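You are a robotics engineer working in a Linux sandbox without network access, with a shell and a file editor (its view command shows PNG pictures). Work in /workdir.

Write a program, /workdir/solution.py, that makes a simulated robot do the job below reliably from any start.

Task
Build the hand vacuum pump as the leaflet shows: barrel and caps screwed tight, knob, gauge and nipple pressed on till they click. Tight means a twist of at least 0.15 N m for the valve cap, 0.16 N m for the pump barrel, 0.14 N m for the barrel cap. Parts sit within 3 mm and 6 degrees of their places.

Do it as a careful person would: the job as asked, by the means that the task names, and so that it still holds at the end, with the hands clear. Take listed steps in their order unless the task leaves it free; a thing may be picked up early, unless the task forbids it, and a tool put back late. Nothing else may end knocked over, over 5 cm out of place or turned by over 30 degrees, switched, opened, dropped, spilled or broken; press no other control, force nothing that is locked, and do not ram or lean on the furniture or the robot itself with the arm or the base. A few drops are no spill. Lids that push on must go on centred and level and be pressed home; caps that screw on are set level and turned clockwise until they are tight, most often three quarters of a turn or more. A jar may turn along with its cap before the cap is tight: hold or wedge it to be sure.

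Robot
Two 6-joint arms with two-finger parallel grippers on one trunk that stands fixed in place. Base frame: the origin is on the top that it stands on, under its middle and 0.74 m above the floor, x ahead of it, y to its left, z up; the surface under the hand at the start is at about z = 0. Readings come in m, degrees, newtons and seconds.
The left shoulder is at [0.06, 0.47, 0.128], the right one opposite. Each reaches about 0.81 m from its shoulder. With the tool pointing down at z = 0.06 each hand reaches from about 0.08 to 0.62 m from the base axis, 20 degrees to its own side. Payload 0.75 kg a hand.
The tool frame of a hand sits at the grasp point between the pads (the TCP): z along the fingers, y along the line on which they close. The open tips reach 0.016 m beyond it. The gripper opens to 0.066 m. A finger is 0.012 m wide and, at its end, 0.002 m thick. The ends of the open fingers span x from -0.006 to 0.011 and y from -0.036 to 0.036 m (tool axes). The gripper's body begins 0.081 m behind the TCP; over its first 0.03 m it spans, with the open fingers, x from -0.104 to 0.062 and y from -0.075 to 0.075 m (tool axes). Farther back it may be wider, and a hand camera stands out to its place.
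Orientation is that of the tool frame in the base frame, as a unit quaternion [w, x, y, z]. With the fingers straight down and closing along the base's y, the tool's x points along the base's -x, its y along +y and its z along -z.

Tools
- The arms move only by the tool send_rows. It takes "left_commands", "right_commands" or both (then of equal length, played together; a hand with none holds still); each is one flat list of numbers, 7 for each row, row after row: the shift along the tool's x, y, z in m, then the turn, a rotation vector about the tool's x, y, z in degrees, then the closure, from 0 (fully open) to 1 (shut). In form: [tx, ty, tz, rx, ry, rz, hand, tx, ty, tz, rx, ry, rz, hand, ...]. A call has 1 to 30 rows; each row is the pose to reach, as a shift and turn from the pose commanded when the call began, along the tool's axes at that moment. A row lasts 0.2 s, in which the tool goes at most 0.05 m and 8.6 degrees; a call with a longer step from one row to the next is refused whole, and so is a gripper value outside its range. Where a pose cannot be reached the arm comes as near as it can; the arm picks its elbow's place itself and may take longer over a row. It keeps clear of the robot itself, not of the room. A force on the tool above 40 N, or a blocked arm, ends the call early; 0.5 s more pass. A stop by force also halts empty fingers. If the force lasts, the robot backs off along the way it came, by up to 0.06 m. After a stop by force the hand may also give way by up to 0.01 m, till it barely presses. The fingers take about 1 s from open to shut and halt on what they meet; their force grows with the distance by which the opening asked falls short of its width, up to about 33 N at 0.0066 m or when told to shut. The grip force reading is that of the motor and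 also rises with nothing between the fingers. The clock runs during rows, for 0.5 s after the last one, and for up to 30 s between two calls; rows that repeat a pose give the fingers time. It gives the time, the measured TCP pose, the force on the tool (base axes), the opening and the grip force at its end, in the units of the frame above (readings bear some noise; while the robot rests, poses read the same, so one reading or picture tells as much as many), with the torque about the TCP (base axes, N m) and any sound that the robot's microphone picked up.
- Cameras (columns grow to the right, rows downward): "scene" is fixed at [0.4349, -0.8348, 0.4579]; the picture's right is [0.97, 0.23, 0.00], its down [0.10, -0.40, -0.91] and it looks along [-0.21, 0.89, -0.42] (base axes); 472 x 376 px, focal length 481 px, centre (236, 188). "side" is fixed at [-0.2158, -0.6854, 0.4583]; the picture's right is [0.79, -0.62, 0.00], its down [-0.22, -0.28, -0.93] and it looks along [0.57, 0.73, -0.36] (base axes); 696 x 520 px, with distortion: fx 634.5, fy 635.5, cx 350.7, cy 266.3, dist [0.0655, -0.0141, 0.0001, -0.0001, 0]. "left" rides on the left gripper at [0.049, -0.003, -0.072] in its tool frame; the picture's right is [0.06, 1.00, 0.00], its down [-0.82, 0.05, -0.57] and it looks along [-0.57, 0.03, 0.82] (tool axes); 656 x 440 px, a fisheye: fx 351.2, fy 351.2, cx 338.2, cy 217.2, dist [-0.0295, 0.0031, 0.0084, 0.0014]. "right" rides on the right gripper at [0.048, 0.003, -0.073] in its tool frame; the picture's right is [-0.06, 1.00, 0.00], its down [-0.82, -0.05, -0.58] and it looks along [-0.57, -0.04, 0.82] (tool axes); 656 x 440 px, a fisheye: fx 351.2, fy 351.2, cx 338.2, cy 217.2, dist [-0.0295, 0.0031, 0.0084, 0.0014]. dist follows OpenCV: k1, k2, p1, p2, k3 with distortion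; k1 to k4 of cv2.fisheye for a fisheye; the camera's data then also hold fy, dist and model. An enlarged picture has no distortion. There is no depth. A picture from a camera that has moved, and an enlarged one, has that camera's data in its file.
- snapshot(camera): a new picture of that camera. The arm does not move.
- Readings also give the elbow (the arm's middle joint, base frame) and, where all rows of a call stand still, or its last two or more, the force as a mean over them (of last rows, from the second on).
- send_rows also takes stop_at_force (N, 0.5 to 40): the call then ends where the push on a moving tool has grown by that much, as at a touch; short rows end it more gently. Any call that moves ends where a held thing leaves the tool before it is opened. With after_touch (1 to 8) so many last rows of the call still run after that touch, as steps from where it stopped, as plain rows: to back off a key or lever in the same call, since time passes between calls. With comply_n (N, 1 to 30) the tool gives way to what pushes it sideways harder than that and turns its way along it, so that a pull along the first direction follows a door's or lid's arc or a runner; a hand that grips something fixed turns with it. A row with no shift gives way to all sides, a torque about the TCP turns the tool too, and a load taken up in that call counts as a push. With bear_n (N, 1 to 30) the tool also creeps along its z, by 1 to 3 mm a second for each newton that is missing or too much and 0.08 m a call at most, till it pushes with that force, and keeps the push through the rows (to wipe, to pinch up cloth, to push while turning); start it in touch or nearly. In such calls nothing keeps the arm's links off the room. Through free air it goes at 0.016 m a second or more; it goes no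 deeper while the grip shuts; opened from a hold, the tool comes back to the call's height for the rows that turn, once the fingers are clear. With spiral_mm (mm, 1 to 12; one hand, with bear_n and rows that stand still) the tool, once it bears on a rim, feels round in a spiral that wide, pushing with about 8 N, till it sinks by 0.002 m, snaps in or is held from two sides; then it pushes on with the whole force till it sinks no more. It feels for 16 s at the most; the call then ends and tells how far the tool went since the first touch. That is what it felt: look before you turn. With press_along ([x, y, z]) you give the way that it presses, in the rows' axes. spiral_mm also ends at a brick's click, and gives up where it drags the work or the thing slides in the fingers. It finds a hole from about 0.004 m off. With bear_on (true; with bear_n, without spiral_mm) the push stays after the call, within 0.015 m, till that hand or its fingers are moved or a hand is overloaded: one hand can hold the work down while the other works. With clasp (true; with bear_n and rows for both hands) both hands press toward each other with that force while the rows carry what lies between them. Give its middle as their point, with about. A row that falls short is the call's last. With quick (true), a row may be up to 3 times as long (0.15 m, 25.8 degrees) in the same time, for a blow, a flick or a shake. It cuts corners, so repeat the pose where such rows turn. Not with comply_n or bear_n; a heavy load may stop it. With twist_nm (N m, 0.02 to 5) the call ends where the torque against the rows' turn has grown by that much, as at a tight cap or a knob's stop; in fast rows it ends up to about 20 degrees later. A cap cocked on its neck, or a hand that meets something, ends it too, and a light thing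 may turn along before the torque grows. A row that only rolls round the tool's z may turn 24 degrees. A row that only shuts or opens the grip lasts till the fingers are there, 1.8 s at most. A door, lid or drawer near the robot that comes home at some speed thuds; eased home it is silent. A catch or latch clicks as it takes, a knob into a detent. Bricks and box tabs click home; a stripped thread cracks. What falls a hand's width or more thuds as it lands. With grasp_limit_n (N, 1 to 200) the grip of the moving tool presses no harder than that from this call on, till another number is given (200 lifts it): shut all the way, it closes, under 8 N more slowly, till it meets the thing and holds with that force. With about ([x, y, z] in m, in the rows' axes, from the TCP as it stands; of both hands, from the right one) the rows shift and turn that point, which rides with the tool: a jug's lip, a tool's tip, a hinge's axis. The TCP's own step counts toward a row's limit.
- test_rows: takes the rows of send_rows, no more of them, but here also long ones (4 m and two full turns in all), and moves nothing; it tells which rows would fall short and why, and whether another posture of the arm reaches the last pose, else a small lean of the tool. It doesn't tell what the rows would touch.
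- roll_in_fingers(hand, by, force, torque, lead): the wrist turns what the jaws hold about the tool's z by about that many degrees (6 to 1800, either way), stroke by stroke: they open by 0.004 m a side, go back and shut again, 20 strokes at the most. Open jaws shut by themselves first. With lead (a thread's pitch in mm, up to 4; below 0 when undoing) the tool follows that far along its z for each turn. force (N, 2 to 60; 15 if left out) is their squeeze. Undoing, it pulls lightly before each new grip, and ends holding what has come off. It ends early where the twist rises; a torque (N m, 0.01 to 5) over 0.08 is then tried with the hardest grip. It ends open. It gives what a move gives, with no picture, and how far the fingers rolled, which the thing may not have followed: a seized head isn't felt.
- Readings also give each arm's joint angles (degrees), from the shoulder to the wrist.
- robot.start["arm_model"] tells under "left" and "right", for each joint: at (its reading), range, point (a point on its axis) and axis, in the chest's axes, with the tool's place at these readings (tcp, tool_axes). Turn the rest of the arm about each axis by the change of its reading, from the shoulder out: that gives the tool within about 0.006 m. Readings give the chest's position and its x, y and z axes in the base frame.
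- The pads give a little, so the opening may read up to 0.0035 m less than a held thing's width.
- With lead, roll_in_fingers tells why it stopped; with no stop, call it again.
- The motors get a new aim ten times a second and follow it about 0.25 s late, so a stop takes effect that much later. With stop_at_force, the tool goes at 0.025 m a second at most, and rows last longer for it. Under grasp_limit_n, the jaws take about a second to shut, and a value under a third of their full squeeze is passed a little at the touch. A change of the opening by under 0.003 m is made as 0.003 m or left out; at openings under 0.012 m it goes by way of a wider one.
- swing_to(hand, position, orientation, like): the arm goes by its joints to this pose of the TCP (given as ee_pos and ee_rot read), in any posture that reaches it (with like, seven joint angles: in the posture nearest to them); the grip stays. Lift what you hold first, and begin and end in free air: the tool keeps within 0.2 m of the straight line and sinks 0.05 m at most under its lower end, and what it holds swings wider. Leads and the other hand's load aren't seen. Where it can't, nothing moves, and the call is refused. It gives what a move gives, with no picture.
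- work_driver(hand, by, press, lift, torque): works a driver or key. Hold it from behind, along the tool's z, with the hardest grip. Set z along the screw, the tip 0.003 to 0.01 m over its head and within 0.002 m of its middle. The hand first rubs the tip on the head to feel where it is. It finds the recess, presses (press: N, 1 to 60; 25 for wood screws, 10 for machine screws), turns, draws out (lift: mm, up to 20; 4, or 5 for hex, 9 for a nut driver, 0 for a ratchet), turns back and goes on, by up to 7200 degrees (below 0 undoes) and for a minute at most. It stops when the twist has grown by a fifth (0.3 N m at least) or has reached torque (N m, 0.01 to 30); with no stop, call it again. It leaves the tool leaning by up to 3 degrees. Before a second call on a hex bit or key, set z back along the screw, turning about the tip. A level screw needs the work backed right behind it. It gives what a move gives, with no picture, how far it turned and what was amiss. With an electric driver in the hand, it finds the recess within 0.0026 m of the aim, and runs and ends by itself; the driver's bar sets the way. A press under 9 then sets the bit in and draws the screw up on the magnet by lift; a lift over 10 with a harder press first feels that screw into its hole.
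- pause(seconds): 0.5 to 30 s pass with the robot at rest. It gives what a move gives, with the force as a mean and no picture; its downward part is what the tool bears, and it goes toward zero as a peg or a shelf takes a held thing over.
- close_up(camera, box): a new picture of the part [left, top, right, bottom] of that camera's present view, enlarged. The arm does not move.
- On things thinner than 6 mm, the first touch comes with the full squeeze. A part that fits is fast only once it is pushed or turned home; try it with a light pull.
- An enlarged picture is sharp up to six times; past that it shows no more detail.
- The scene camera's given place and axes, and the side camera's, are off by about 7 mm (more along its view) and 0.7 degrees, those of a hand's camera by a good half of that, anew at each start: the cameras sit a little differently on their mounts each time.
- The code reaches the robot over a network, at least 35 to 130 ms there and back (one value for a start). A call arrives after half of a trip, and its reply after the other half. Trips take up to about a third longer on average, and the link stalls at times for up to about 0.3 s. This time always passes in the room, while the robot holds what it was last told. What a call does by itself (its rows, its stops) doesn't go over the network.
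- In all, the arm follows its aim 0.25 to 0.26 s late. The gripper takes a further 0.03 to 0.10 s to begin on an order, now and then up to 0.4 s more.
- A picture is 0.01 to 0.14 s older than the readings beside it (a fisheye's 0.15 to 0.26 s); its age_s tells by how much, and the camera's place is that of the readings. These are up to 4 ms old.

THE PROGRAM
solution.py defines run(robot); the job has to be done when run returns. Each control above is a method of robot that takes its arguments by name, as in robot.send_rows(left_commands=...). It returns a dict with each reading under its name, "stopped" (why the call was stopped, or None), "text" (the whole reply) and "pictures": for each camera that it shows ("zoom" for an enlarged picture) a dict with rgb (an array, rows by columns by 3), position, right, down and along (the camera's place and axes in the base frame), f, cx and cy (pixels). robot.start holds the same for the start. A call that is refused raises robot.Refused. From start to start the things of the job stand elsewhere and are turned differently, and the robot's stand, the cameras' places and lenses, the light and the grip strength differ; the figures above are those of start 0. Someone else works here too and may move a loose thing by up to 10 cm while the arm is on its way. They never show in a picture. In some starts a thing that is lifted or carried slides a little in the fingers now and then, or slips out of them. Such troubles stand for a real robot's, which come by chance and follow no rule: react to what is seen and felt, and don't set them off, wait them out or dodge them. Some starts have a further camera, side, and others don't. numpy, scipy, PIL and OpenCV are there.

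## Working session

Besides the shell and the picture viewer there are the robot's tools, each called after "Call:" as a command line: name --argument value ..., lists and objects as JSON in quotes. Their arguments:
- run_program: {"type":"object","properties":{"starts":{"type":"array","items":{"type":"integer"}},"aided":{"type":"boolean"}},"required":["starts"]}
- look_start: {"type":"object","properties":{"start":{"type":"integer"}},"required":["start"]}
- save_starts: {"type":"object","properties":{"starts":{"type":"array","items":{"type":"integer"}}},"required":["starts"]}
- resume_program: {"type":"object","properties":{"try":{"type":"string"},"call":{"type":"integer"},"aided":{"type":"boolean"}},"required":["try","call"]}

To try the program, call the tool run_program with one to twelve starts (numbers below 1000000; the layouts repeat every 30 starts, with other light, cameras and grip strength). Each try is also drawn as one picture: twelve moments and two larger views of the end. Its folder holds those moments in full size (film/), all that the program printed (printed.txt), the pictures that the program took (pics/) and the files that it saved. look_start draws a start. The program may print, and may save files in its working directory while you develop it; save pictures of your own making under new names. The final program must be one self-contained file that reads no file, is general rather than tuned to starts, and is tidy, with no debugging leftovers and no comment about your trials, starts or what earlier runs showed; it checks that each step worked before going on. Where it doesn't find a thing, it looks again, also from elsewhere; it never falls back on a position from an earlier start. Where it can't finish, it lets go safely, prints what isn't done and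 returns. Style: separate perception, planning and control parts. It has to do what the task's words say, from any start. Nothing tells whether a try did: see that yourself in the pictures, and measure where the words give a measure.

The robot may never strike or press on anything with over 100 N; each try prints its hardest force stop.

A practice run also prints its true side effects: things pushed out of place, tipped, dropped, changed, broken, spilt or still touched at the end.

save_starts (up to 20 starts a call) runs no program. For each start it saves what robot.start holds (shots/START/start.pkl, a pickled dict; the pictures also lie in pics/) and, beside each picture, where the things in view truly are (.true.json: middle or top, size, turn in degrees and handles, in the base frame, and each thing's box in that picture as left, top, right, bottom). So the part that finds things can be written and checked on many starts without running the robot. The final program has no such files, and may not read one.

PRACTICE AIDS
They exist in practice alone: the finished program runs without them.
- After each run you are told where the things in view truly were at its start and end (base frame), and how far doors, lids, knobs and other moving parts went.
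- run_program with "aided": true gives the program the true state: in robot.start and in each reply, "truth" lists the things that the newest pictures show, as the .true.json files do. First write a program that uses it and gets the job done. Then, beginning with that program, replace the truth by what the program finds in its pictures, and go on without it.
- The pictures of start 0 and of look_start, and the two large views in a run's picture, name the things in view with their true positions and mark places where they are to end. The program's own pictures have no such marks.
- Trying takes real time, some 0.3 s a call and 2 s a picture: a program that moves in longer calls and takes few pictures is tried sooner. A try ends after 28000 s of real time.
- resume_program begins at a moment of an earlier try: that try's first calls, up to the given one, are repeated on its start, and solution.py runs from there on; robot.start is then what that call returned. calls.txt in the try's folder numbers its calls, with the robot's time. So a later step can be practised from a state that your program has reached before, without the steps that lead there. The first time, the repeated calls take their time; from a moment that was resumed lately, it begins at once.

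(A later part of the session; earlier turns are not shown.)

```bash
cd /workdir; cat src/c_robot.py; sed -n 1,260p src/d_perception.py
```

```text
# ======================================================================================
# The robot: its arms' kinematics and its hands' shape
# ======================================================================================

FULL_OPENING = 66 * MM
POINTING_DOWN = np.diag([-1.0, 1.0, -1.0])
PAD = 8 * MM        # from the TCP to the middle of the fingers' ends, and from there to their tips


def hand_axes(azimuth, pitch):
    """Fingers that close level and point down, leaning by the pitch toward the azimuth."""
    return leaning(azimuth, -pitch) @ POINTING_DOWN


def pitch_of(tool):
    return np.arctan2(-tool[2, 0], -tool[2, 2])


def fingertip_drop(pitch):
    """How far the fingers' lowest corner lies under the middle of their ends."""
    return PAD * np.cos(pitch) + 7 * MM * abs(np.sin(pitch))


def backed(tools, way):
    return tools @ pose(-UP * way)


class Chain:
    """An arm's joints: waist, shoulder, elbow, forearm roll, wrist and roll.  All zero is stretched ahead."""
    AXES = np.eye(3)[[2, 1, 1, 0, 1, 0]]
    STRETCHED = np.array([[0.0, 0, 1], [0, 1, 0], [-1, 0, 0]])
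    LOWEST = np.array([-170, -150, 24, -110, 22, -168]) * DEG
    HIGHEST = np.array([170, -12, 150, 110, 120, 168]) * DEG

    def __init__(self, start, side):
        model = start["arm_model"][side]
        joints = np.array([model["point"][1], model["point"][3], model["point"][5], model["tcp"]])
        self.shoulder = joints[0] + start["chest position"]
        self.outward = np.sign(self.shoulder[1])
        self.upper_arm, self.forearm, self.hand = norm(np.diff(joints, axis=0), axis=1)

    def forward(self, joints):
        """The tool's pose, and how it shifts and turns with each joint."""
        axes, point, hinges, points = np.eye(3), self.shoulder, [], []
        for angle, axis, link in zip(joints, self.AXES, (0, self.upper_arm, 0, self.forearm, 0, self.hand)):
            hinges.append(axes @ axis)
            points.append(point)
            axes = axes @ rotation(axis * angle)
            point = point + axes[:, 0] * link
        return pose(point, axes @ self.STRETCHED), np.hstack([np.cross(hinges, point - np.array(points)), hinges]).T

    def joints(self, tools):
        """The joint angles for tool poses; out of reach, the elbow's angle is zero."""
        wrist = tools[..., :3, 3] - self.hand * tools[..., :3, 2] - self.shoulder
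        waist, span = np.arctan2(wrist[..., 1], wrist[..., 0]), norm(wrist, axis=-1)
        elbow = np.arccos(np.clip((span ** 2 - self.upper_arm ** 2 - self.forearm ** 2)
                                  / (2 * self.upper_arm * self.forearm), -1, 1))
        shoulder = -np.arcsin(wrist[..., 2] / span) - np.arctan2(
            self.forearm * np.sin(elbow), self.upper_arm + self.forearm * np.cos(elbow))
        rest = np.swapaxes(leaning(waist, shoulder + elbow), -1, -2) @ tools[..., :3, :3] @ self.STRETCHED.T
        return np.stack([waist, shoulder, elbow, np.arctan2(rest[..., 1, 0], -rest[..., 2, 0]),
                         np.arccos(np.clip(rest[..., 0, 0], -1, 1)),
                         np.arctan2(rest[..., 0, 1], rest[..., 0, 2])], -1)

    def leeway(self, tools):
        """How far the joint nearest to its limit is from it; below zero where a pose can't be taken."""
        joints = self.joints(tools)
        return np.minimum(joints - self.LOWEST, self.HIGHEST - joints).min(-1)

    def elbow_swing(self, tools):
        """How far the upper arm's outer corner stands out to the side, beyond the shoulder."""
        joints = self.joints(tools)
        return self.outward * self.upper_arm * np.cos(joints[..., 1] - 11.3 * DEG) * np.sin(joints[..., 0])

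    def forearm_points(self, tools):
        """Points on the underside of the wrist and the forearm."""
        waist, shoulder = self.joints(tools).T[:2, :, None]
        elbow = self.shoulder + self.upper_arm * (heading(waist[:, 0]) * np.cos(shoulder) - UP * np.sin(shoulder))
        wrist = tools[:, :3, 3] - self.hand * tools[:, :3, 2]
        return np.linspace(wrist, elbow, 10, axis=1) - 45 * MM * UP

    def bearing(self, points):
        offsets = np.asarray(points) - self.shoulder
        return np.arctan2(offsets[..., 1], offsets[..., 0])


def finger_section(depth):
    """A finger's least x, greatest x and thickness, at a depth behind its tip."""
    knuckle = 7 * MM * (depth > 72 * MM)
    return -6 * MM - 0.1 * depth, 11 * MM + 0.1 * depth + knuckle, 3 * MM + 0.45 * depth


def hand_hides(points, eye, opening):
    """Which points lie behind the fingers, as seen from the hand's camera (all in the tool frame)."""
    rays = points - eye
    reach = np.minimum(1, 0.13 / norm(rays, axis=-1))
    hidden = np.zeros(points.shape[:-1], bool)
    for share in np.linspace(0.1, 1, 40):
        x, y, z = np.moveaxis(eye + rays * (reach * share)[..., None], -1, 0)
        least, greatest, thickness = finger_section(16 * MM - z)
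        beside = abs(y) - opening / 2
        hidden |= ((z < 18 * MM) & (x > least - 2 * MM) & (x < greatest + 2 * MM)
                   & (beside > -0.5 * MM) & (beside < thickness + 2 * MM))
    return hidden


@functools.lru_cache(maxsize=32)
def hand_points(opening):
    """Points on the fingers, the rail, the wrist and the cameras' housings, in the tool frame."""
    points = []
    for depth in np.linspace(0, 97 * MM, 11):
        flare, thickness = min(0.25 * depth, 16 * MM), min(finger_section(depth)[2], 40 * MM)
        points += [(x, side * (opening / 2 + y), 16 * MM - depth) for side in (-1, 1)
                   for x in np.linspace(-6 * MM - flare, 11 * MM + flare, 3) for y in (0, thickness)]
    boxes = [((-32, 28), (-75, 75), (-111, -81)), ((-35, 35), (-35, 35), (-220, -111)),
             ((-116, -50), (-25, 25), (-160, -92)), ((35, 62), (-13, 13), (-105, -59))]
    for box in boxes:
        grid = [np.linspace(least, greatest, (greatest - least) // 22 + 2) for least, greatest in box]
        points += [np.array(point) * MM for point in itertools.product(*grid)
                   if any(value in ends for value, ends in zip(point, box))]
    return np.array(points)
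# ======================================================================================
# Perception
# ======================================================================================

# Ranges of tint (green to purple), warmth (blue to orange) and brightness.
COLOURS = {
    "green": ((-1, -0.06), (-0.2, 0.13), (0, 255)),
    "red": ((0.15, 1), (0.1, 1), (0, 255)),
    "blue": ((-0.04, 1), (-1, -0.07), (0, 255)),
    "brass": ((-0.25, -0.03), (0.27, 1), (0, 255)),
    "orange": ((0.03, 0.15), (0.33, 1), (0, 255)),
    "cream": ((-0.07, 0), (0, 0.18), (70, 255)),
    "steel": ((-0.03, 0.03), (-0.04, 0.22), (55, 255)),
    "coil": ((-0.03, 0.03), (-0.04, 0.15), (40, 210)),
    "white": ((-0.03, 0.02), (-0.05, 0.1), (120, 255)),
    "black": ((-0.04, 0.04), (-0.05, 0.15), (0, 105)),
}
VIVID = {"green", "red", "blue", "brass"}


def likeness(colour, rgb):
    """How much picture values look like a named colour, from 0 to 1."""
    red, green, blue = np.moveaxis(rgb, -1, 0)
    total = red + green + blue
    traits = (red - 2 * green + blue) / (total + 24), (red - blue) / (total + 24), total / 3
    result = 1
    for trait, (least, most), fade in zip(traits, COLOURS[colour], (0.05, 0.07, 40)):
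        result = result * ramp(np.minimum(trait - least, most - trait), -fade, 0)
    return result


def sample(image, pixels):
    values = cv2.remap(image, pixels.reshape(-1, pixels.shape[-2], 2).astype(np.float32), None, cv2.INTER_LINEAR)
    return values.reshape(pixels.shape[:-1] + image.shape[2:])


class View:
    """A picture of a hand's camera.  The calibration gives it the poses of its tool and its camera."""

    def __init__(self, picture, side, joints, read_tool, opening):
        self.rgb = picture["rgb"].astype(np.float32)
        self.side, self.joints, self.opening = side, joints, opening
        axes = orthonormal(np.array([picture["right"], picture["down"], picture["along"]]).T)
        self.mount = inv(read_tool) @ pose(picture["position"], axes)
        self.focus = np.array([picture["f"], picture.get("fy", picture["f"])])
        self.centre = np.array([picture["cx"], picture["cy"]]) - 0.5
        self.size = np.array(self.rgb.shape[1::-1])
        self.fisheye = np.r_[1, picture["dist"]] if picture.get("model") == "fisheye" else None
        self.tool = self.camera = None

    @property
    def eye(self):
        return self.camera[:3, 3]

    def pixels(self, points):
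        local = apply(inv(self.camera), points)
        if self.fisheye is None:
            return local[..., :2] / np.maximum(local[..., 2:], 1e-4) * self.focus + self.centre
        aside = np.maximum(norm(local[..., :2], axis=-1, keepdims=True), 1e-9)
        angle = np.minimum(np.arctan2(aside, local[..., 2:]), 1.4)
        return local[..., :2] / aside * angle * np.polyval(self.fisheye[::-1], angle ** 2) * self.focus + self.centre

    def shows(self, points, blockers=()):
        """Which points are in the picture and behind neither the fingers nor one of the blockers."""
        pixels, back = self.pixels(points), inv(self.tool)
        shown = ((pixels > 3) & (pixels < self.size - 4)).all(-1)
        shown[shown] = ~hand_hides(apply(back, points[shown]), apply(back, self.eye), self.opening)
        for blocker in blockers:
            shown[shown] = ~blocker.hides(points[shown], self.eye)
        return shown

    def crossings(self, marks):
        """The pixels of outline points, and the outward ways across the outline in the picture."""
        pixels = self.pixels(marks.points)
        across = unit(self.pixels(marks.points + 1e-4 * marks.along) - pixels)[:, ::-1] * [1, -1]
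        outward = self.pixels(marks.points + 1e-4 * marks.outward) - pixels
        return pixels, across * np.where((outward * across).sum(1, keepdims=True) < 0, -1, 1)

    def grain(self, blur=0.7):
        """The edges' doubled directions in the picture, of length 1 where they are clear."""
        light = np.log(cv2.GaussianBlur(self.rgb, (0, 0), blur) + 20)
        dx, dy = cv2.Sobel(light, -1, 1, 0) / 8, cv2.Sobel(light, -1, 0, 1) / 8
        xx, xy, yy = (cv2.GaussianBlur(product.sum(2), (0, 0), blur) for product in (dx * dx, dx * dy, dy * dy))
        return np.stack([xx - yy, 2 * xy], -1) / (xx + yy + (0.021 / blur) ** 2)[..., None]

    def edges_across(self, pixels, across, colours, reach):
        """The offsets and strengths of the edges within reach of each point, on its way across."""
        grain = max(1.0, reach / 10)
        offsets = np.arange(-np.ceil(reach / grain) - 3, np.ceil(reach / grain) + 3.1, 0.5) * grain
        path = pixels[:, None] + offsets[:, None] * across[:, None]
        aside = (across[:, ::-1] * [grain, -grain])[:, None]
        rgb = sum(sample(self.rgb, path + k * aside) for k in (-1, 0, 1)) / 3
        light = (rgb / 255) ** 2.2
        change = norm(light[:, 7:-3] - light[:, 3:-7], axis=2)
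        before, peak, after = change[:, :-2], change[:, 1:-1], change[:, 2:]
        inside, outside = rgb[:, 2:-10], rgb[:, 10:-2]
        contrast = norm(rgb[:, 8:-4] - rgb[:, 4:-8], axis=2)
        strength = contrast / (contrast + 8 + 0.1 * (inside + outside).mean(2))
        for colour in () if self.fisheye is None else VIVID.intersection(colours):
            own = colours == colour
            strength[own] *= likeness(colour, inside[own]) * (1 - 0.9 * likeness(colour, outside[own]))
        is_edge = (peak >= before) & (peak > after)
        refined = grain / 4 * (before - after) / np.minimum(before - 2 * peak + after, -1e-9)
        return offsets[6:-6] + refined * is_edge, strength ** 2 * is_edge


@dataclass
class Fit:
    pose: np.ndarray
    information: np.ndarray     # about small motions in the fitted thing's own frame
    support: float              # the share of its visible outline that has an edge under it
    length: int                 # the number of outline points in view


def fit_outline(view, thing, guess, prior, reaches, blockers=(), start=None):
    """Moves a thing from a guessed pose, or from a better start, till its outline lies on the picture's edges.
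    The prior is the guess's covariance; the edges are sought within ever shorter reaches (mm)."""
    fitted, stiffness = guess if start is None else start, inv(prior)
    for reach in np.array(reaches) * MM:
        marks = thing.outline(apply(inv(fitted), view.eye))
        marks = marks[view.shows(apply(fitted, marks.points), blockers)].thinned(600)
        if len(marks) < 12:
            return Fit(guess, stiffness, 0.0, 0)
        placed = marks.moved(fitted)
        pixels, across = view.crossings(placed)
        slopes = np.stack([((view.pixels(placed.points + 1e-5 * axis) - pixels) * across).sum(1) / 1e-5
                           for axis in fitted[:3, :3].T], 1)
        slopes = np.hstack([slopes, np.cross(marks.points, slopes)])
        reach = max(2.5, reach * view.focus[0] / np.median(norm(placed.points - view.eye, axis=1)))
        offsets, strengths = view.edges_across(pixels, across, marks.colour, reach)
        so_far, change = motion_vector(inv(guess) @ fitted), np.zeros(6)
        for spread in np.geomspace(reach / 2, reach / 4, 5):
            weights = strengths * np.exp(-0.5 * ((offsets - (slopes @ change)[:, None]) / spread) ** 2)
            total = weights.sum(1)
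            wanted, trust = (weights * offsets).sum(1) / (total + 1e-9), total / (total + 0.05)
            weighted = slopes.T * trust / (2 * spread) ** 2
            information = weighted @ slopes + stiffness
            change = np.linalg.solve(information, weighted @ wanted - stiffness @ so_far)
        fitted = fitted @ motion(change)
    trace('fit', view=view, pixels=view.pixels(apply(fitted, marks.points)), trust=trust, colour=marks.colour)  #DEV
    return Fit(fitted, information, trust.mean(), len(marks))


def resemblance(view, body, blockers=()):
    """How well the picture's edges and colours match those of a body, from 0 to 1."""
    outline, spots = (marks[view.shows(marks.points, blockers)] for marks in (body.outline(view.eye), body.spots(view.eye)))
    if len(outline) < 12 or not len(spots):
        return 0.0
    pixels, across = view.crossings(outline)
    x, y = across.T
    blur = max(0.7, 0.22 * MM * view.focus[0] / norm(body.middle - view.eye))
    edges = (sample(view.grain(blur), pixels[None])[0] * np.stack([x * x - y * y, 2 * x * y], 1)).sum(1).mean()
    rgb = sample(view.rgb, view.pixels(spots.points)[None])[0]
    colours = sum(likeness(name, rgb[spots.colour == name]).sum() for name in set(spots.colour)) / len(spots)
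    trace('resemblance', edges=edges, colours=colours)  #DEV
    return edges * min(1, colours / 0.55)


def spread_of(shifts, turns):
    """A covariance from spreads in mm and in degrees."""
    return np.diag(np.r_[np.broadcast_to(shifts, 3) * MM, np.broadcast_to(turns, 3) * DEG] ** 2)


class Ground:
    """A view, carried onto a level plane under its camera."""
    TILE = 48 * MM
    SHIFTS = np.stack(np.meshgrid(*[np.arange(-TILE / 2, TILE / 2, 1.5 * MM)] * 2), -1).reshape(-1, 2)

    def __init__(self, view, height, cell):
        self.view, self.height, self.cell = view, height, cell
        reach = max(0.3, 1.5 * (view.eye[2] - height))
        self.origin = view.eye[:2] - reach
        steps = np.arange(0, 2 * reach, cell)
        x, y = np.meshgrid(self.origin[0] + steps, self.origin[1] + steps)
        self.points = np.stack([x, y, np.full_like(x, height)], -1)
        self.pixels = view.pixels(self.points)
        every = max(1, round(4 * MM / cell))
        shown = view.shows(self.points[::every, ::every]).astype(np.float32)
        self.shown = cv2.resize(shown, x.shape, interpolation=cv2.INTER_NEAREST)
        self.rgb, self.colours = sample(view.rgb, self.pixels), {}

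    def colour(self, name):
        if name not in self.colours:
            self.colours[name] = likeness(name, self.rgb) * self.shown
        return self.colours[name]

    def grain(self):
        """The view's grain and, as a third layer, what is shown."""
        return np.dstack([sample(self.view.grain(), self.pixels), np.ones_like(self.shown)]) * self.shown[..., None]

    def tiles(self):
        """The middles of the squares of the worktop that the camera sees steeply enough."""
        every, eye = round(self.TILE / self.cell), self.view.eye
        shown = cv2.blur(self.shown, (every, every))[::every, ::every] > 0.1
        return [middle for middle in self.points[::every, ::every][shown]
                if 0.02 < middle[0] < 0.62 and abs(middle[1]) < 0.6 and norm(middle[:2] - eye[:2]) < 1.15 * eye[2]]

    def cells(self, points):
        """The cells behind points, for each level shift of theirs."""
        eye = self.view.eye
        scale = ((eye[2] - self.height) / (eye[2] - points[:, 2]))[:, None, None]
        return ((points[:, None, :2] - eye[:2] + self.SHIFTS) * scale + eye[:2] - self.origin) / self.cell

    def best_near(self, shape, place):
        """The score and the body that the picture best shows, shifted level from a place."""
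        eye = apply(inv(place), self.view.eye)
        outline, spots = appearance(shape, round(np.arccos(eye[2] / norm(eye)) / (4 * DEG)), round(np.log(norm(eye)) / 0.1))
        facing = place @ pose(axes=rotation(UP * np.arctan2(eye[1], eye[0])))
        outline, spots = outline.moved(facing), spots.moved(facing)
        x, y = self.view.crossings(outline)[1].T
        grain = sample(self.grain, self.cells(outline.points))
        shown = grain[..., 2].mean(0)
        edges = ((x * x - y * y) @ grain[..., 0] + 2 * x * y @ grain[..., 1]) / len(outline)
        cells = self.cells(spots.points)
        colours = sum(sample(self.colour(name), cells[spots.colour == name]).sum(0)
                      for name in set(spots.colour)) / len(spots)
        scores = edges * np.minimum(1, colours / (shown + 1e-6) / 0.7) / np.maximum(shown, 0.85) * (shown > 0.6)
        return scores.max(), Body(shape, pose([*self.SHIFTS[scores.argmax()], 0]) @ place)

    def search(self, shape, places):
        """The bodies that the picture may show near these places, with their scores, the likeliest first."""
        found = [self.best_near(shape, place) for place in places]
        return sorted([entry for entry in found if entry[0] > 0.38], key=lambda entry: -entry[0])


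@functools.cache
def appearance(shape, slant, remoteness):
    """A few outline points and spots of a body, at a slant in steps of 4 degrees and a distance in steps of 10 %."""
    eye = np.exp(0.1 * remoteness) * np.array([np.sin(slant * 4 * DEG), 0, np.cos(slant * 4 * DEG)])
    return shape.outline(eye).thinned(56), shape.spots(eye).thinned(24)


def search_stray(ground, part, scene):
    """The likeliest few bodies for a part that may stand, lie or lean on the table or on anything else."""
    shape, tiles, chosen = part.shape, ground.tiles(), []
    tiles += [(x, y, PLATE[2]) for x, y, _ in tiles if clearance(np.array([[[x, y, 0]]]), scene.plate())[0] < 30 * MM]
    stances = [(0, 0), (0, np.pi), *((azimuth, part.lying) for azimuth in np.arange(0, 360, 15) * DEG)]
    places = [shape.resting(tile, *stance) for tile in tiles for stance in stances]
    places += [pose((x, y, top)) for x, y, _, top in (body.pillar for body in scene.bodies()) if top < 0.12]
    for _, body in ground.search(shape, places):
        if len(chosen) < 5 and not scene.is_taken(body) and not any(
                norm(body.middle - other.middle) < 15 * MM and abs(body.axis @ other.axis) > 0.85 for other in chosen):
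            chosen.append(body)
    for body in chosen:
        axes = [body.pose[:3, :3] @ leaning(*lean)[:, 2]
                for lean in itertools.product(np.arange(0, 360, 45) * DEG, np.array([10, 20, 32, 45]) * DEG)]
        leaners = [raised(other.pose, body.lowest - other.lowest) for other in map(body.turned_to, axes)]
        found = ground.search(shape, leaners) + [(ground.best_near(shape, body.pose)[0] + 0.05, body)]
        yield max(found, key=lambda entry: entry[0])[1]


def plausible_pose(body, view):
    """The pose of a body that was measured in a view: plumb if nearly so, and no farther off than the table."""
    body, sight = body.turned_to(body.axis), view.eye - body.middle
    return pose(sight * max(0, -body.lowest) / sight[2]) @ body.pose


def search_foot(view):
    """Rough poses of the foot, by its green plate and its two rings, the likelier one first."""
```

```bash
cd /workdir; sed -n 260,470p src/d_perception.py; cat dev/sp.py
```

```text
    """Rough poses of the foot, by its green plate and its two rings, the likelier one first."""
    ground = Ground(view, PLATE[2], 4 * MM)
    green, rings = ground.colour("green"), ground.colour("red") - ground.colour("blue")
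    x, y = np.meshgrid(*[np.arange(-33, 34) * ground.cell] * 2)
    best = []
    for yaw in np.arange(0, 360, 5) * DEG:
        local = np.stack([x, y, 0 * x], -1) @ rotation(UP * yaw)
        beyond = (abs(local) - PLATE)[..., :2].max(-1)
        on_in, on_out = (norm(local - site, axis=-1) < Foot.RING for site, _ in Foot.RINGS)
        plate, border = (beyond < 0) & ~on_in & ~on_out, (beyond > 0) & (beyond < 16 * MM)
        score = (cv2.filter2D(green, -1, 1.5 * plate - border, borderType=cv2.BORDER_CONSTANT)
                 - cv2.filter2D(ground.shown, -1, 0.5 * plate, borderType=cv2.BORDER_CONSTANT)
                 + cv2.filter2D(rings, -1, 3.0 * on_in - 3.0 * on_out, borderType=cv2.BORDER_CONSTANT))
        cell = np.unravel_index(score.argmax(), score.shape)
        best.append((score[cell] / plate.sum(), yaw, ground.points[cell] * [1, 1, 0]))
    score, yaw, position = max(best, key=lambda entry: entry[0])
    note('search_foot', view.side, round(float(score), 2), position, yaw / DEG)  #DEV
    return [pose(position, rotation(UP * angle)) for angle in (yaw, yaw + np.pi)] if score > 0.3 else []


def fit_foot(view, scene, blockers):
    """The best fit of the foot, or None.  Unless it shows clearly where it is expected, it is sought all over."""
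    guesses = [scene.calibration.foot] if scene.calibration.knows_foot else []
    prior, reaches = 4 * scene.calibration.doubt(view) + spread_of(2, 0.3), (20, 12, 8, 4, 2, 1, 0.5)
    fits = [fit_outline(view, scene.foot, guess, prior, reaches[2:], blockers) for guess in guesses]
    support = fits[0].support if fits else 0
    if support < 0.5:
        prior = prior + spread_of((20, 20, 0), (0, 0, 10))
        others = [fit_outline(view, scene.foot, guess, prior, reaches, blockers) for guess in guesses + search_foot(view)]
        note('foot weak', [(round(float(f.support), 2), f.length) for f in fits + others])  #DEV
        fits += [fit for fit in others if fit.support > support + 0.06]
    good = [fit for fit in fits if fit.support > 0.34 and fit.length > 150]
    return max(good, key=lambda fit: fit.support, default=None)


class Calibration:
    """A Kalman filter over each arm's joint offsets, each camera's place on its hand, and the foot's pose."""
    JOINTS = {"left": slice(0, 6), "right": slice(12, 18)}
    MOUNT = {"left": slice(6, 12), "right": slice(18, 24)}
    FOOT = slice(24, 27)
    ARM_SPREAD = np.r_[np.array([0.7, 0.7, 0.9, 2.2, 2.2, 2.2]) * DEG, [3.5 * MM] * 3, [0.35 * DEG] * 3]

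    def __init__(self, chains):
        self.chains = chains
        self.state, self.covariance = np.zeros(27), np.diag(np.r_[self.ARM_SPREAD, self.ARM_SPREAD, 1, 1, 1] ** 2)

    def offsets(self, side):
        return self.state[self.JOINTS[side]]

    @property
    def foot(self):
        x, y, yaw = self.state[self.FOOT]
        return pose((x, y, 0), rotation(UP * yaw))

    @property
    def knows_foot(self):
        return self.covariance[self.FOOT, self.FOOT][0, 0] < 0.1

    def place(self, view):
        view.tool = self.chains[view.side].forward(view.joints + self.offsets(view.side))[0]
        view.camera = view.tool @ motion(self.state[self.MOUNT[view.side]]) @ view.mount
        return view

    def loosen_foot(self, shift, turn):
        self.covariance[self.FOOT, self.FOOT] += np.diag([shift, shift, turn]) ** 2

    def loosen_arm(self, side):
        entries = np.r_[self.JOINTS[side], self.MOUNT[side]]
        self.covariance[entries, entries] += self.ARM_SPREAD ** 2

    def sensitivity(self, view):
        """How the foot seems to move, in its own frame, with each error of the state."""
        tool, jacobian = self.chains[view.side].forward(view.joints + self.offsets(view.side))
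        back, result = inv(self.foot), np.zeros((6, len(self.state)))
        result[:, self.JOINTS[view.side]] = -adjoint(back @ pose(tool[:3, 3])) @ jacobian
        result[:, self.MOUNT[view.side]] = -adjoint(back @ tool)
        result[np.ix_([0, 1, 5], range(24, 27))] = back[:3, :3]
        return result

    def doubt(self, view):
        """The covariance of where the foot will appear in this view."""
        sensitivity = self.sensitivity(view)
        return sensitivity @ self.covariance @ sensitivity.T

    def update(self, view, fit):
        """Takes in a fit of the foot.  One that is far from what was expected tells that the foot has moved,
        or, if it is off the table's plane, that the arm's calibration is wrong."""
        seen, noise = inv(view.camera) @ fit.pose, inv(fit.information) + spread_of(0.3, 0.17)
        miss = motion_vector(inv(self.foot) @ fit.pose)

        def surprise(entries):
            return miss[entries] @ np.linalg.solve((self.doubt(view) + noise)[entries, entries], miss[entries])

        note('foot', view.side, 'support %.2f n %d' % (fit.support, fit.length), 'miss', miss[:3] / MM, miss[3:] / DEG, 'surprise %.0f %.0f' % (surprise(slice(6)), surprise(slice(2, 5))))  #DEV
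        if surprise(slice(2, 5)) > 90:
            self.loosen_arm(view.side)
        if surprise(slice(6)) > 50:
            self.loosen_foot(2 * norm(miss[:2]), 2 * abs(miss[5]))
            self.state[self.FOOT] += [*(fit.pose - self.foot)[:2, 3], miss[5]]
        for joints in self.JOINTS.values():
            self.covariance[joints, joints] += np.eye(6) * (0.02 * DEG) ** 2
        before = self.state.copy()
        for _ in range(4):
            sensitivity = self.sensitivity(view)
            miss = motion_vector(inv(self.foot) @ self.place(view).camera @ seen)
            gain = self.covariance @ sensitivity.T @ inv(self.doubt(view) + noise)
            self.state = before + gain @ (miss + sensitivity @ (self.state - before))
        self.covariance = self.covariance - gain @ sensitivity @ self.covariance
        self.place(view)


@dataclass(eq=False)
class Item(Body):
    """A loose part where it was last known to be, if anywhere; it is lost while it may be elsewhere."""
    part: Part
    lost: bool = False


@dataclass
class Surroundings:
    pillars: np.ndarray         # upright cylinders to keep clear of, as rows of x, y, radius and top
    front: float                # the x from which on the leaflet's stand may rise


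class Scene:
    """What is known to be on the table."""
    FIXTURES = [(-0.02, 0, 0.06, 1), *((0.06, y, radius, top) for y in (-0.47, 0.47)
                                       for radius, top in ((0.11, 0.03), (0.07, 0.2)))]

    def __init__(self, calibration):
        self.calibration, self.foot = calibration, Foot()
        self.items = [Item(step.part.shape, None, step.part, lost=True) for step in STEPS]
        self.stands = []        # level places where parts stood at first
        self.front = 0.47

    def site(self, step, height, azimuth=0.0):
        """The pose of a part at a step's site."""
        return pose(apply(self.calibration.foot, step.site + UP * height), rotation(UP * azimuth))

    def found(self, part=None):
        return [item for item in self.items if part in (None, item.part) and not item.lost]

    def lost(self, part=None):
        return [item for item in self.items if part in (None, item.part) and item.lost]

    def bodies(self, item=None, step=None):
        """All round things in known places, except an item and what stands at a step's site."""
        built = [Body(body.shape, self.calibration.foot @ body.pose) for body in self.foot.bodies + self.foot.loose_bodies
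                 if self.calibration.knows_foot and (not step or norm(body.pose[:2, 3] - step.site[:2]) > MM)]
        return [other for other in self.found() if other is not item] + built

    def plate(self):
        return [(*apply(self.calibration.foot, [x, y, 0])[:2], 25 * MM, PLATE[2]) for x in np.arange(-2, 3) * 39 * MM
                for y in np.arange(-1, 2) * 38 * MM if self.calibration.knows_foot]

    def surroundings(self, item=None, step=None):
        unsure = [other for other in self.lost() if other.pose is not None]
        pillars = [body.pillar for body in self.bodies(item, step) + unsure]
        return Surroundings(np.array(self.FIXTURES + self.plate() + pillars), self.front)

    def is_taken(self, body):
        """Whether something else is where this body's middle would be."""
        pillars = self.plate() + [other.pillar for other in self.bodies()]
        return clearance(body.middle[None, None], pillars)[0] < 4 * MM

    def air_under(self, body):
        """How far a body is over the trays' rims and over whatever stands under it."""
        x, y, radius, _ = body.pillar
        pillars = self.surroundings().pillars
        under = norm(pillars[:, :2] - (x, y), axis=1) < pillars[:, 2] + radius
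        return body.lowest - pillars[under, 3].max(initial=TRAY_RIM)

    def drop(self, part, place):
        """Takes in a part that has left the fingers: it is lost, somewhere near what lies under it."""
        fall = max(0, self.air_under(Body(part.shape, place)))
        self.items.append(Item(part.shape, raised(place, -fall), part, lost=True))
        return self.items[-1]

    def fitted(self, step):
        """The body that sits unfastened at a step's site, if any.  A part lost right there is taken to sit there."""
        for item in self.lost(step.part):
            if item.pose is not None and norm((item.pose - self.site(step, 0))[:2, 3]) < 25 * MM:
                self.items.remove(item)
                height = np.clip(item.lowest, step.rest, step.clear)
                self.foot.loose_bodies.append(Body(item.shape, pose(step.site + UP * height)))
                break
        return next((body for body in self.foot.loose_bodies if body.shape is step.part.shape), None)

    def unfit(self, step, place=None):
        """The part at a step's site is loose again: in a known place, or else lost."""
        body = self.fitted(step)
        self.foot.loose_bodies.remove(body)
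        self.items.append(Item(body.shape, self.calibration.foot @ body.pose if place is None else place,
                               step.part, lost=place is None))

    def settle(self, step):
        """The part at a step's site is home."""
        body = self.fitted(step)
        body.pose[2, 3] = step.home
        if step.fastening != "set":
            self.foot.loose_bodies.remove(body)
            self.foot.bodies.append(body)
from an import *
import re
def res2(view,body):
    outline,spots=(m[view.shows(m.points)] for m in (body.outline(view.eye),body.spots(view.eye)))
    if len(outline)<12 or len(spots)<3: return 0,0
    rad=spots.points-body.middle; spots=Marks(spots.points,unit(np.cross(body.axis,rad)),np.tile(body.axis,(len(spots),1)),spots.colour)
    blur = max(0.7, 0.22 * MM * view.focus[0] / norm(body.middle - view.eye)); g=view.grain(blur); out=[]
    for m in (outline,spots):
        pixels,across=view.crossings(m); x,y=across.T
        out.append((sample(g,pixels[None])[0]*np.stack([x*x-y*y,2*x*y],1)).sum(1).mean())
    return out
for run,st in [(32,107),(32,121),(34,137),(34,132),(29,77)]:
    d=rundir(run,st)[0]; L,T=read(d); seen=set()
    for kind,i,k in T:
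        if kind=='examine' and abs(k['height']-SPRING.shape.height)<1e-6 and max(k['match'])>0.5:
            b=Body(SPRING.shape,k['pose']); t=[t for t in L[i][2].get('truth',[]) or [] if t['name']=='piston spring']
            err=norm(b.middle-t[0]['centre'])/MM if t else 999; key=(tuple((b.middle/0.02).round()),round(max(k['match']),1))
            if key in seen: continue
            seen.add(key); v=mkview(d,k['view'])
            print(st,i,'%.2f'%max(k['match']),'e %.2f tex %.2f'%tuple(res2(v,b)),'err %.0f'%err,'tilt %.0f'%(tilt_of(b.pose)/DEG),t[0]['tilt'] if t else '')
```

```bash
cd /workdir; cat src/e_planning.py
```

```text
# ======================================================================================
# Planning
# ======================================================================================

TURNS = np.arange(-160, 161, 10) * DEG      # of the hand's azimuth from the arm's bearing
PITCHES = np.array([0, 8, 15, 22, 30, 38, 45, -15, -25, -35]) * DEG
WAYS = list(itertools.product(SIDES, PITCHES))
LEANS = np.linspace(-45, 40, 11) * DEG      # the pitches with which fallen parts are handled
AROUND = np.arange(0, 360, 18) * DEG


def hand_poses(positions, azimuths, pitches):
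    axes = hand_axes(np.ravel(azimuths), pitches)
    positions = np.reshape(positions, (-1, 3))
    poses = np.tile(np.eye(4), (max(len(axes), len(positions)), 1, 1))
    poses[:, :3, :3], poses[:, :3, 3] = axes, positions
    return poses


def grip_poses(part, bottom, azimuths, pitch):
    """Tool poses that grip an upright part whose bottom is at this point."""
    middle = bottom + UP * (part.grip_height + fingertip_drop(pitch))
    return backed(hand_poses(middle, azimuths, pitch), PAD)


def fallen_grips(item, along, azimuths, pitch, depth):
    """Tool poses that grip a fallen item so far along its axis, with the fingertips at most so deep under that."""
    x, y, z = apply(item.pose, UP * along)
    tips = max(z - depth, item.lowest + 3.5 * MM)
    return backed(hand_poses((x, y, tips + fingertip_drop(pitch)), azimuths, pitch), PAD)


def held_pose(tool, item):
    """How an item sits in fingers that shut on it at this tool pose: midway, and along their pads or square to them."""
    local = Body(item.shape, inv(tool) @ item.pose)
    axes = hand_axes(0, np.arctan2(-local.axis[0], -local.axis[2])).T
    if abs(local.axis[1]) > 0.7:
        axes = leaning(np.sign(local.axis[1]) * np.pi / 2, np.pi / 2)
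    return pose(local.middle * [1, 0, 1] - axes[:, 2] * item.shape.height / 2, axes)


def way_out(part, pitch):
    """How far the open hand backs away from a grip till its fingertips are over the part."""
    return (part.shape.height - part.grip_height) / np.cos(pitch)


def spread_over(tools, points):
    """Points of the tool frame in the base frame, for each of several tool poses."""
    return points @ np.swapaxes(tools[:, :3, :3], 1, 2) + tools[:, None, :3, 3]


def headroom(points, pillars, margins):
    """For each set of points, how far it stays above the trays' rims and the pillars that it passes within a margin."""
    room = points[..., 2].min(1) - TRAY_RIM
    for x, y, radius, top in pillars:
        over = np.hypot(points[..., 0] - x, points[..., 1] - y) < radius + margins[:, None]
        room = np.minimum(room, np.where(over, points[..., 2] - top, np.inf).min(1))
    return room


def trespass(chain, tools, points, surroundings):
    """How far the hand or the elbow goes to where the leaflet's stand, which leans back, or a wall may be."""
    return np.maximum.reduce([(points[..., 0] - 0.7 * points[..., 2]).max(1) - surroundings.front,
                              points[..., 0].max(1) - 0.66, abs(points[..., 1]).max(1) - 0.575,
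                              chain.elbow_swing(tools) - 0.06, np.zeros(len(tools))])


def strain(chain, tools, opening, surroundings):
    """A cost for each tool pose, which rises near the joints' limits and near things; infinite if it can't be taken."""
    cost, leeway = np.full(len(tools), np.inf), chain.leeway(tools)
    able = leeway > 0
    if able.any():
        tools = tools[able]
        points = spread_over(tools, hand_points(opening))
        room = np.minimum(clearance(points, surroundings.pillars),
                          clearance(chain.forearm_points(tools), surroundings.pillars + [0, 0, 0.035, 0]) + 0.01)
        over_rims = points[:, hand_points(opening)[:, 2] < -40 * MM, 2].min(1) - TRAY_RIM
        cost[able] = (0.6 * ramp(leeway[able], 12 * DEG, 0) ** 2 + 3 * ramp(room, 20 * MM, 0) ** 2
                      + 3 * ramp(over_rims, 10 * MM, 0) ** 2
                      + (trespass(chain, tools, points, surroundings) / (20 * MM)) ** 2
                      + np.where((room < 3 * MM) | (points[..., 2].min(1) < MM), np.inf, 0))
    return cost


def share_in_view(view, tools, points):
    """For each tool pose, the share of the points that the camera of this view would show."""
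    local = (points - tools[:, None, :3, 3]) @ tools[:, :3, :3]
    return view.shows(apply(view.tool, local)).mean(1)


def rate_handling(chain, part, grips, pitch, lift, surroundings):
    """What it costs to come to each of the grips, to leave it and to lift the part."""
    away = way_out(part, pitch) + 30 * MM
    stations = [grips, backed(grips, away / 2), backed(grips, away),
                raised(grips, lift), backed(raised(grips, lift), 30 * MM)]
    return strain(chain, np.concatenate(stations), part.opening, surroundings).reshape(len(stations), -1).max(0)


def rate_grips(chain, part, bottom, pitch, lift, surroundings):
    """Grips on an upright part from all sides, and their costs."""
    grips = grip_poses(part, bottom, chain.bearing(bottom) + TURNS, pitch)
    return grips, rate_handling(chain, part, grips, pitch, lift, surroundings) + 0.05 * TURNS ** 2


def rate_standing(chain, part, bottom, pitch, surroundings):
    """The cost and the azimuth of the best grip on a part that stands free."""
    grips, costs = rate_grips(chain, part, bottom, pitch, 25 * MM, surroundings)
    return costs.min(), azimuth_of(grips[costs.argmin()])


def rate_fitting(chain, lens, step, pitch, scene, item):
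    """The cost and the azimuth of the best grip at a step's site, where the camera should see much of the foot."""
    lift = step.clear - step.rest + 8 * MM
    grips, costs = rate_grips(chain, step.part, scene.site(step, step.rest)[:3, 3], pitch, lift,
                              scene.surroundings(item, step))
    shares = share_in_view(lens, raised(grips, lift), apply(scene.calibration.foot, Foot.SPREAD))
    costs += 1.5 * (1 - shares) ** 2 + 2 * (shares < 0.15) + (pitch / (35 * DEG)) ** 2
    return costs.min(), azimuth_of(grips[costs.argmin()])


@dataclass
class Screwing:
    """Clockwise strokes from the first azimuth down to the last; the hand comes and goes at the entry."""
    cost: float
    way: tuple
    first: float
    last: float
    entry: float


@dataclass
class Transfer:
    """An arm takes a part, or its ends, with a grip.  It fits it at an azimuth, or else releases it in a pose."""
    cost: float
    way: tuple
    part: Part
    grip: np.ndarray
    azimuth: float = None
    release: np.ndarray = None


class Planner:
    """Chooses a way, which is an arm and a pitch of its hand, for each action; ways that failed are shunned."""

    def __init__(self, scene, lenses):
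        self.scene, self.lenses, self.chains = scene, lenses, scene.calibration.chains
        self.failures, self.way = collections.Counter(), None

    def choose(self, plans, task):
        best = min(plans, key=lambda plan: plan.cost + self.failures[plan.way], default=None)
        if best is None or best.cost == np.inf:
            raise Trouble(f"no arm can {task}")
        self.way = best.way
        return best

    def shun_last_way(self):
        self.failures[self.way] += 1
        self.way = None

    def free_stands(self, part, item=None):
        pillars = self.scene.surroundings(item).pillars
        return [stand for stand in self.scene.stands
                if clearance(stand[None, None], pillars)[0] > part.shape.radius + 15 * MM]

    def fittings(self, step, item=None):
        return {(side, pitch): rate_fitting(self.chains[side], self.lenses[side], step, pitch, self.scene, item)
                for side, pitch in WAYS}

    def transfer(self, step, item):
        """The next move of an upright part toward its site.  If no arm gets it there well, it goes to a stand."""
        part, surroundings, detour = item.part, self.scene.surroundings(item), 1.5

        def standing_at(bottom):
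            return {(side, pitch): rate_standing(self.chains[side], part, bottom, pitch, surroundings)
                    for side, pitch in WAYS}

        def cost(way, takes, gives):
            return takes[way][0] + gives[way][0] + 0.4 * way[1] ** 2

        takes, fits = standing_at(item.pose[:3, 3]), self.fittings(step, item)
        grips = {way: grip_poses(part, item.pose[:3, 3], takes[way][1], way[1])[0] for way in WAYS}
        plans = [Transfer(cost(way, takes, fits), way, part, grips[way], azimuth=fits[way][1]) for way in WAYS]
        if min(plan.cost for plan in plans) > min(fits.values())[0] + detour:
            for stand in self.free_stands(part, item):
                there = standing_at(stand)
                onward = min(cost(way, there, fits) for way in WAYS) + detour
                plans += [Transfer(cost(way, takes, there) + onward, way, part, grips[way],
                                   release=pose(stand, leaning(there[way][1], 0))) for way in WAYS]
        return self.choose(plans, f"bring the {part.name} to its place")

    def release(self, side, load, rests, surroundings):
        """The cost and the pose with which a load is best let go, so that it settles in one of the rests.
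        Each is a stand, a tilt and the further costs for leaning toward the azimuths around."""
        options, pitches = [(np.inf, None)], np.linspace(LEANS[0], LEANS[-1], 35)
        tilts = np.arccos(np.clip((hand_axes(0, pitches) @ load.axis)[:, 2], -1, 1))
        for stand, tilt, onward in rests:
            miss, pitch = min(zip(abs(tilts - tilt) + 0.01 * abs(pitches), pitches))
            if miss < 18 * DEG:
                body = Body(load.shape, pose(axes=hand_axes(0, pitch)) @ load.pose)
                grounded = pose(-body.middle * [1, 1, 0] - UP * body.lowest) @ body.pose
                poses = np.array([pose(stand, leaning(azimuth - body.azimuth, 0)) @ grounded for azimuth in AROUND])
                tools = poses @ inv(load.pose)
                short = max(0, stand[2] + 3.5 * MM + fingertip_drop(pitch) - apply(tools[0], UP * PAD)[2])
                costs = rate_handling(self.chains[side], load.part, raised(tools, short), pitch, 25 * MM, surroundings)
                costs += onward + (miss / (13 * DEG)) ** 2 + (short / (8 * MM)) ** 2
                options.append((costs.min(), poses[costs.argmin()]))
        return min(options, key=lambda option: option[0])

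    def rests(self, part, item=None):
        """Where a part may be put: upright, or lying so that a second move can stand it up."""
        surroundings = self.scene.surroundings(item)
        for stand in self.free_stands(part, item):
            lying = [Body(part.shape, part.shape.resting(stand, azimuth, part.lying)) for azimuth in AROUND]
            onward = [rate_handling(chain, part, np.vstack([fallen_grips(body, part.waists[0], body.azimuth + turn, pitch,
                                                                         9 * MM) for body in lying]),
                                    pitch, 25 * MM, surroundings)
                      for chain in self.chains.values() for turn, pitch in ((0, LEANS[0]), (np.pi, LEANS[-1]))]
            yield from ((stand, 0, 0), (stand, part.lying, 2 + np.min(onward, axis=0)))

    def takes(self, item):
        """The ways to take a fallen item: by its waist, or by its ends if it is short."""
        part, surroundings = item.part, self.scene.surroundings(item)
        azimuths = AROUND if item.axis[2] < -0.99 else item.azimuth + np.array([0, np.pi])
        holds = [(part, along, azimuths, depth, (9 - depth / MM) / 10 + 0.5 * rank)
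                 for rank, along in enumerate(part.waists) for depth in np.array([9, 5, 1.5]) * MM]
        if abs(item.axis[2]) < 0.6 and part.shape.height < 50 * MM:
            holds.append((part.ends, part.shape.height / 2, azimuths + np.pi / 2, 9 * MM, 0.5))
        for (hold, along, azimuths, depth, extra), side, pitch in itertools.product(holds, SIDES, LEANS):
            grips = fallen_grips(item, along, azimuths, pitch, depth)
            costs = rate_handling(self.chains[side], hold, grips, pitch, 25 * MM, surroundings) + extra + 0.2 * pitch ** 2
            yield from (Transfer(costs[k], (side, pitch), hold, grips[k]) for k in costs.argsort()[:2])

    def righting(self, item):
        """The next move of a fallen item toward standing upright, by a change of the hand's pitch."""
        rests, plans = list(self.rests(item.part, item)), []
        for take in sorted(self.takes(item), key=lambda take: take.cost)[:60]:
            if take.cost < min([plan.cost + self.failures[plan.way] for plan in plans], default=np.inf):
                load = replace(item, pose=held_pose(take.grip, item))
                cost, release = self.release(take.way[0], load, rests, self.scene.surroundings(item))
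                plans.append(replace(take, cost=take.cost + cost, release=release))
        return self.choose(plans, f"stand the {item.part.name} up")

    def putting_back(self, side, load):
        _, release = self.release(side, load, self.rests(load.part), self.scene.surroundings())
        if release is None:
            raise Trouble(f"there is no room to put the {load.part.name} down")
        return release

    def pressing(self, step):
        """How shut fingers best press on a part at its site."""
        plans = [Transfer(cost, way, step.part.top, None, azimuth)
                 for way, (cost, azimuth) in self.fittings(replace(step, part=step.part.top)).items()]
        return self.choose(plans, f"press on the {step.part.name}")

    def screwing(self, step):
        bottom, surroundings, plans = self.scene.site(step, step.rest)[:3, 3], self.scene.surroundings(step=step), []
        for side, pitch in itertools.product(SIDES, PITCHES[:4]):
            chain = self.chains[side]
            grips, entries = rate_grips(chain, step.part, bottom, pitch, 0, surroundings)
            costs = strain(chain, grips, step.part.opening, surroundings)
            for first, last in itertools.combinations(range(len(TURNS))[::-1], 2):
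                entry = last + entries[last:first + 1].argmin()
                cost = costs[last:first + 1].max() + entries[entry] + 3 / (TURNS[first] - TURNS[last]) + 4 * pitch
                plans.append(Screwing(cost, (side, pitch), *chain.bearing(bottom) + TURNS[[first, last, entry]]))
        return self.choose(plans, f"turn the {step.part.name}")


def plan_route(chain, start, goal, points, surroundings, step=30 * MM):
    """Poses from start to goal: up, over what is in the way, and down, on the best of several detours."""
    ends = np.array([[*tool[:3, 3], wrapped(azimuth_of(tool) - chain.bearing(tool[:3, 3])), pitch_of(tool)]
                     for tool in (start, goal)])
    difference = ends[1] - ends[0]
    routes = []
    for detour in itertools.product((0, -0.05, 0.05, -0.11, 0.11, -0.2, 0.2), repeat=2):
        length = norm(difference[:3]) + 1.5 * norm(detour)
        shares = np.linspace(0, 1, int(max(length / step, norm(difference[3:]) / (6 * DEG))) + 3)
        bulge = np.sin(np.pi * shares)
        path = ends[0] + shares[:, None] * difference
        path[:, :2] += bulge[:, None] * detour
        tools = hand_poses(path[:, :3], path[:, 3] + chain.bearing(path[:, :3]), path[:, 4])
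        margins = 3 * MM + 15 * MM * np.minimum(1, 3 * bulge)
        needed = np.maximum(0, margins - headroom(spread_over(tools, points), surroundings.pillars, margins))
        rise = np.maximum.reduce([needed, np.r_[needed[1:], 0], np.r_[0, needed[:-1]]])
        rise = np.minimum(np.maximum.accumulate(rise), np.maximum.accumulate(rise[::-1])[::-1])
        tools[:, 2, 3] += rise
        shortfall = max(0, min(0, chain.leeway(start)) - chain.leeway(tools).min())
        beyond = trespass(chain, tools, spread_over(tools, points), surroundings)
        fault = 10 * shortfall + 20 * (beyond.max() - beyond[[0, -1]].max())
        routes.append((length + 2 * rise.max() + fault, shortfall, tools))
        if len(routes) == 1 and not fault and rise.max() < 0.05:
            break
    _, shortfall, tools = min(routes, key=lambda route: route[0])
    if shortfall > 8 * DEG:
        raise Trouble("no way for the arm was found")
    return [*tools[0 if tools[0, 2, 3] > start[2, 3] + MM else 1:-1], tools[-1], goal]


def plan_lookout(chain, lens, points, turns, pitch, heights, surroundings):
    """A pose that shows the points well, turned from the arm's bearing by one of the turns; or None."""
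    middle = points.mean(0)
    way = heading(chain.bearing(middle))
    positions = np.array([middle * [1, 1, 0] + way * ahead + np.cross(UP, way) * aside + UP * height
                          for ahead in np.arange(-0.28, 0.15, 0.035) for aside in np.arange(-0.175, 0.18, 0.035)
                          for height in heights])
    tools = np.vstack([hand_poses(positions, chain.bearing(positions) + turn, pitch) for turn in turns])
    shares = share_in_view(lens, tools, points)
    tools, shares = tools[shares > 0.6], shares[shares > 0.6]
    if not len(tools):
        return None
    costs = (strain(chain, tools, FULL_OPENING, Surroundings(surroundings.pillars + [0, 0, 0.01, 0.02], surroundings.front))
             - shares + 1.5 * norm(tools[:, :3, 3] - middle, axis=1))
    return tools[costs.argmin()] if costs.min() < 0.5 else None
```

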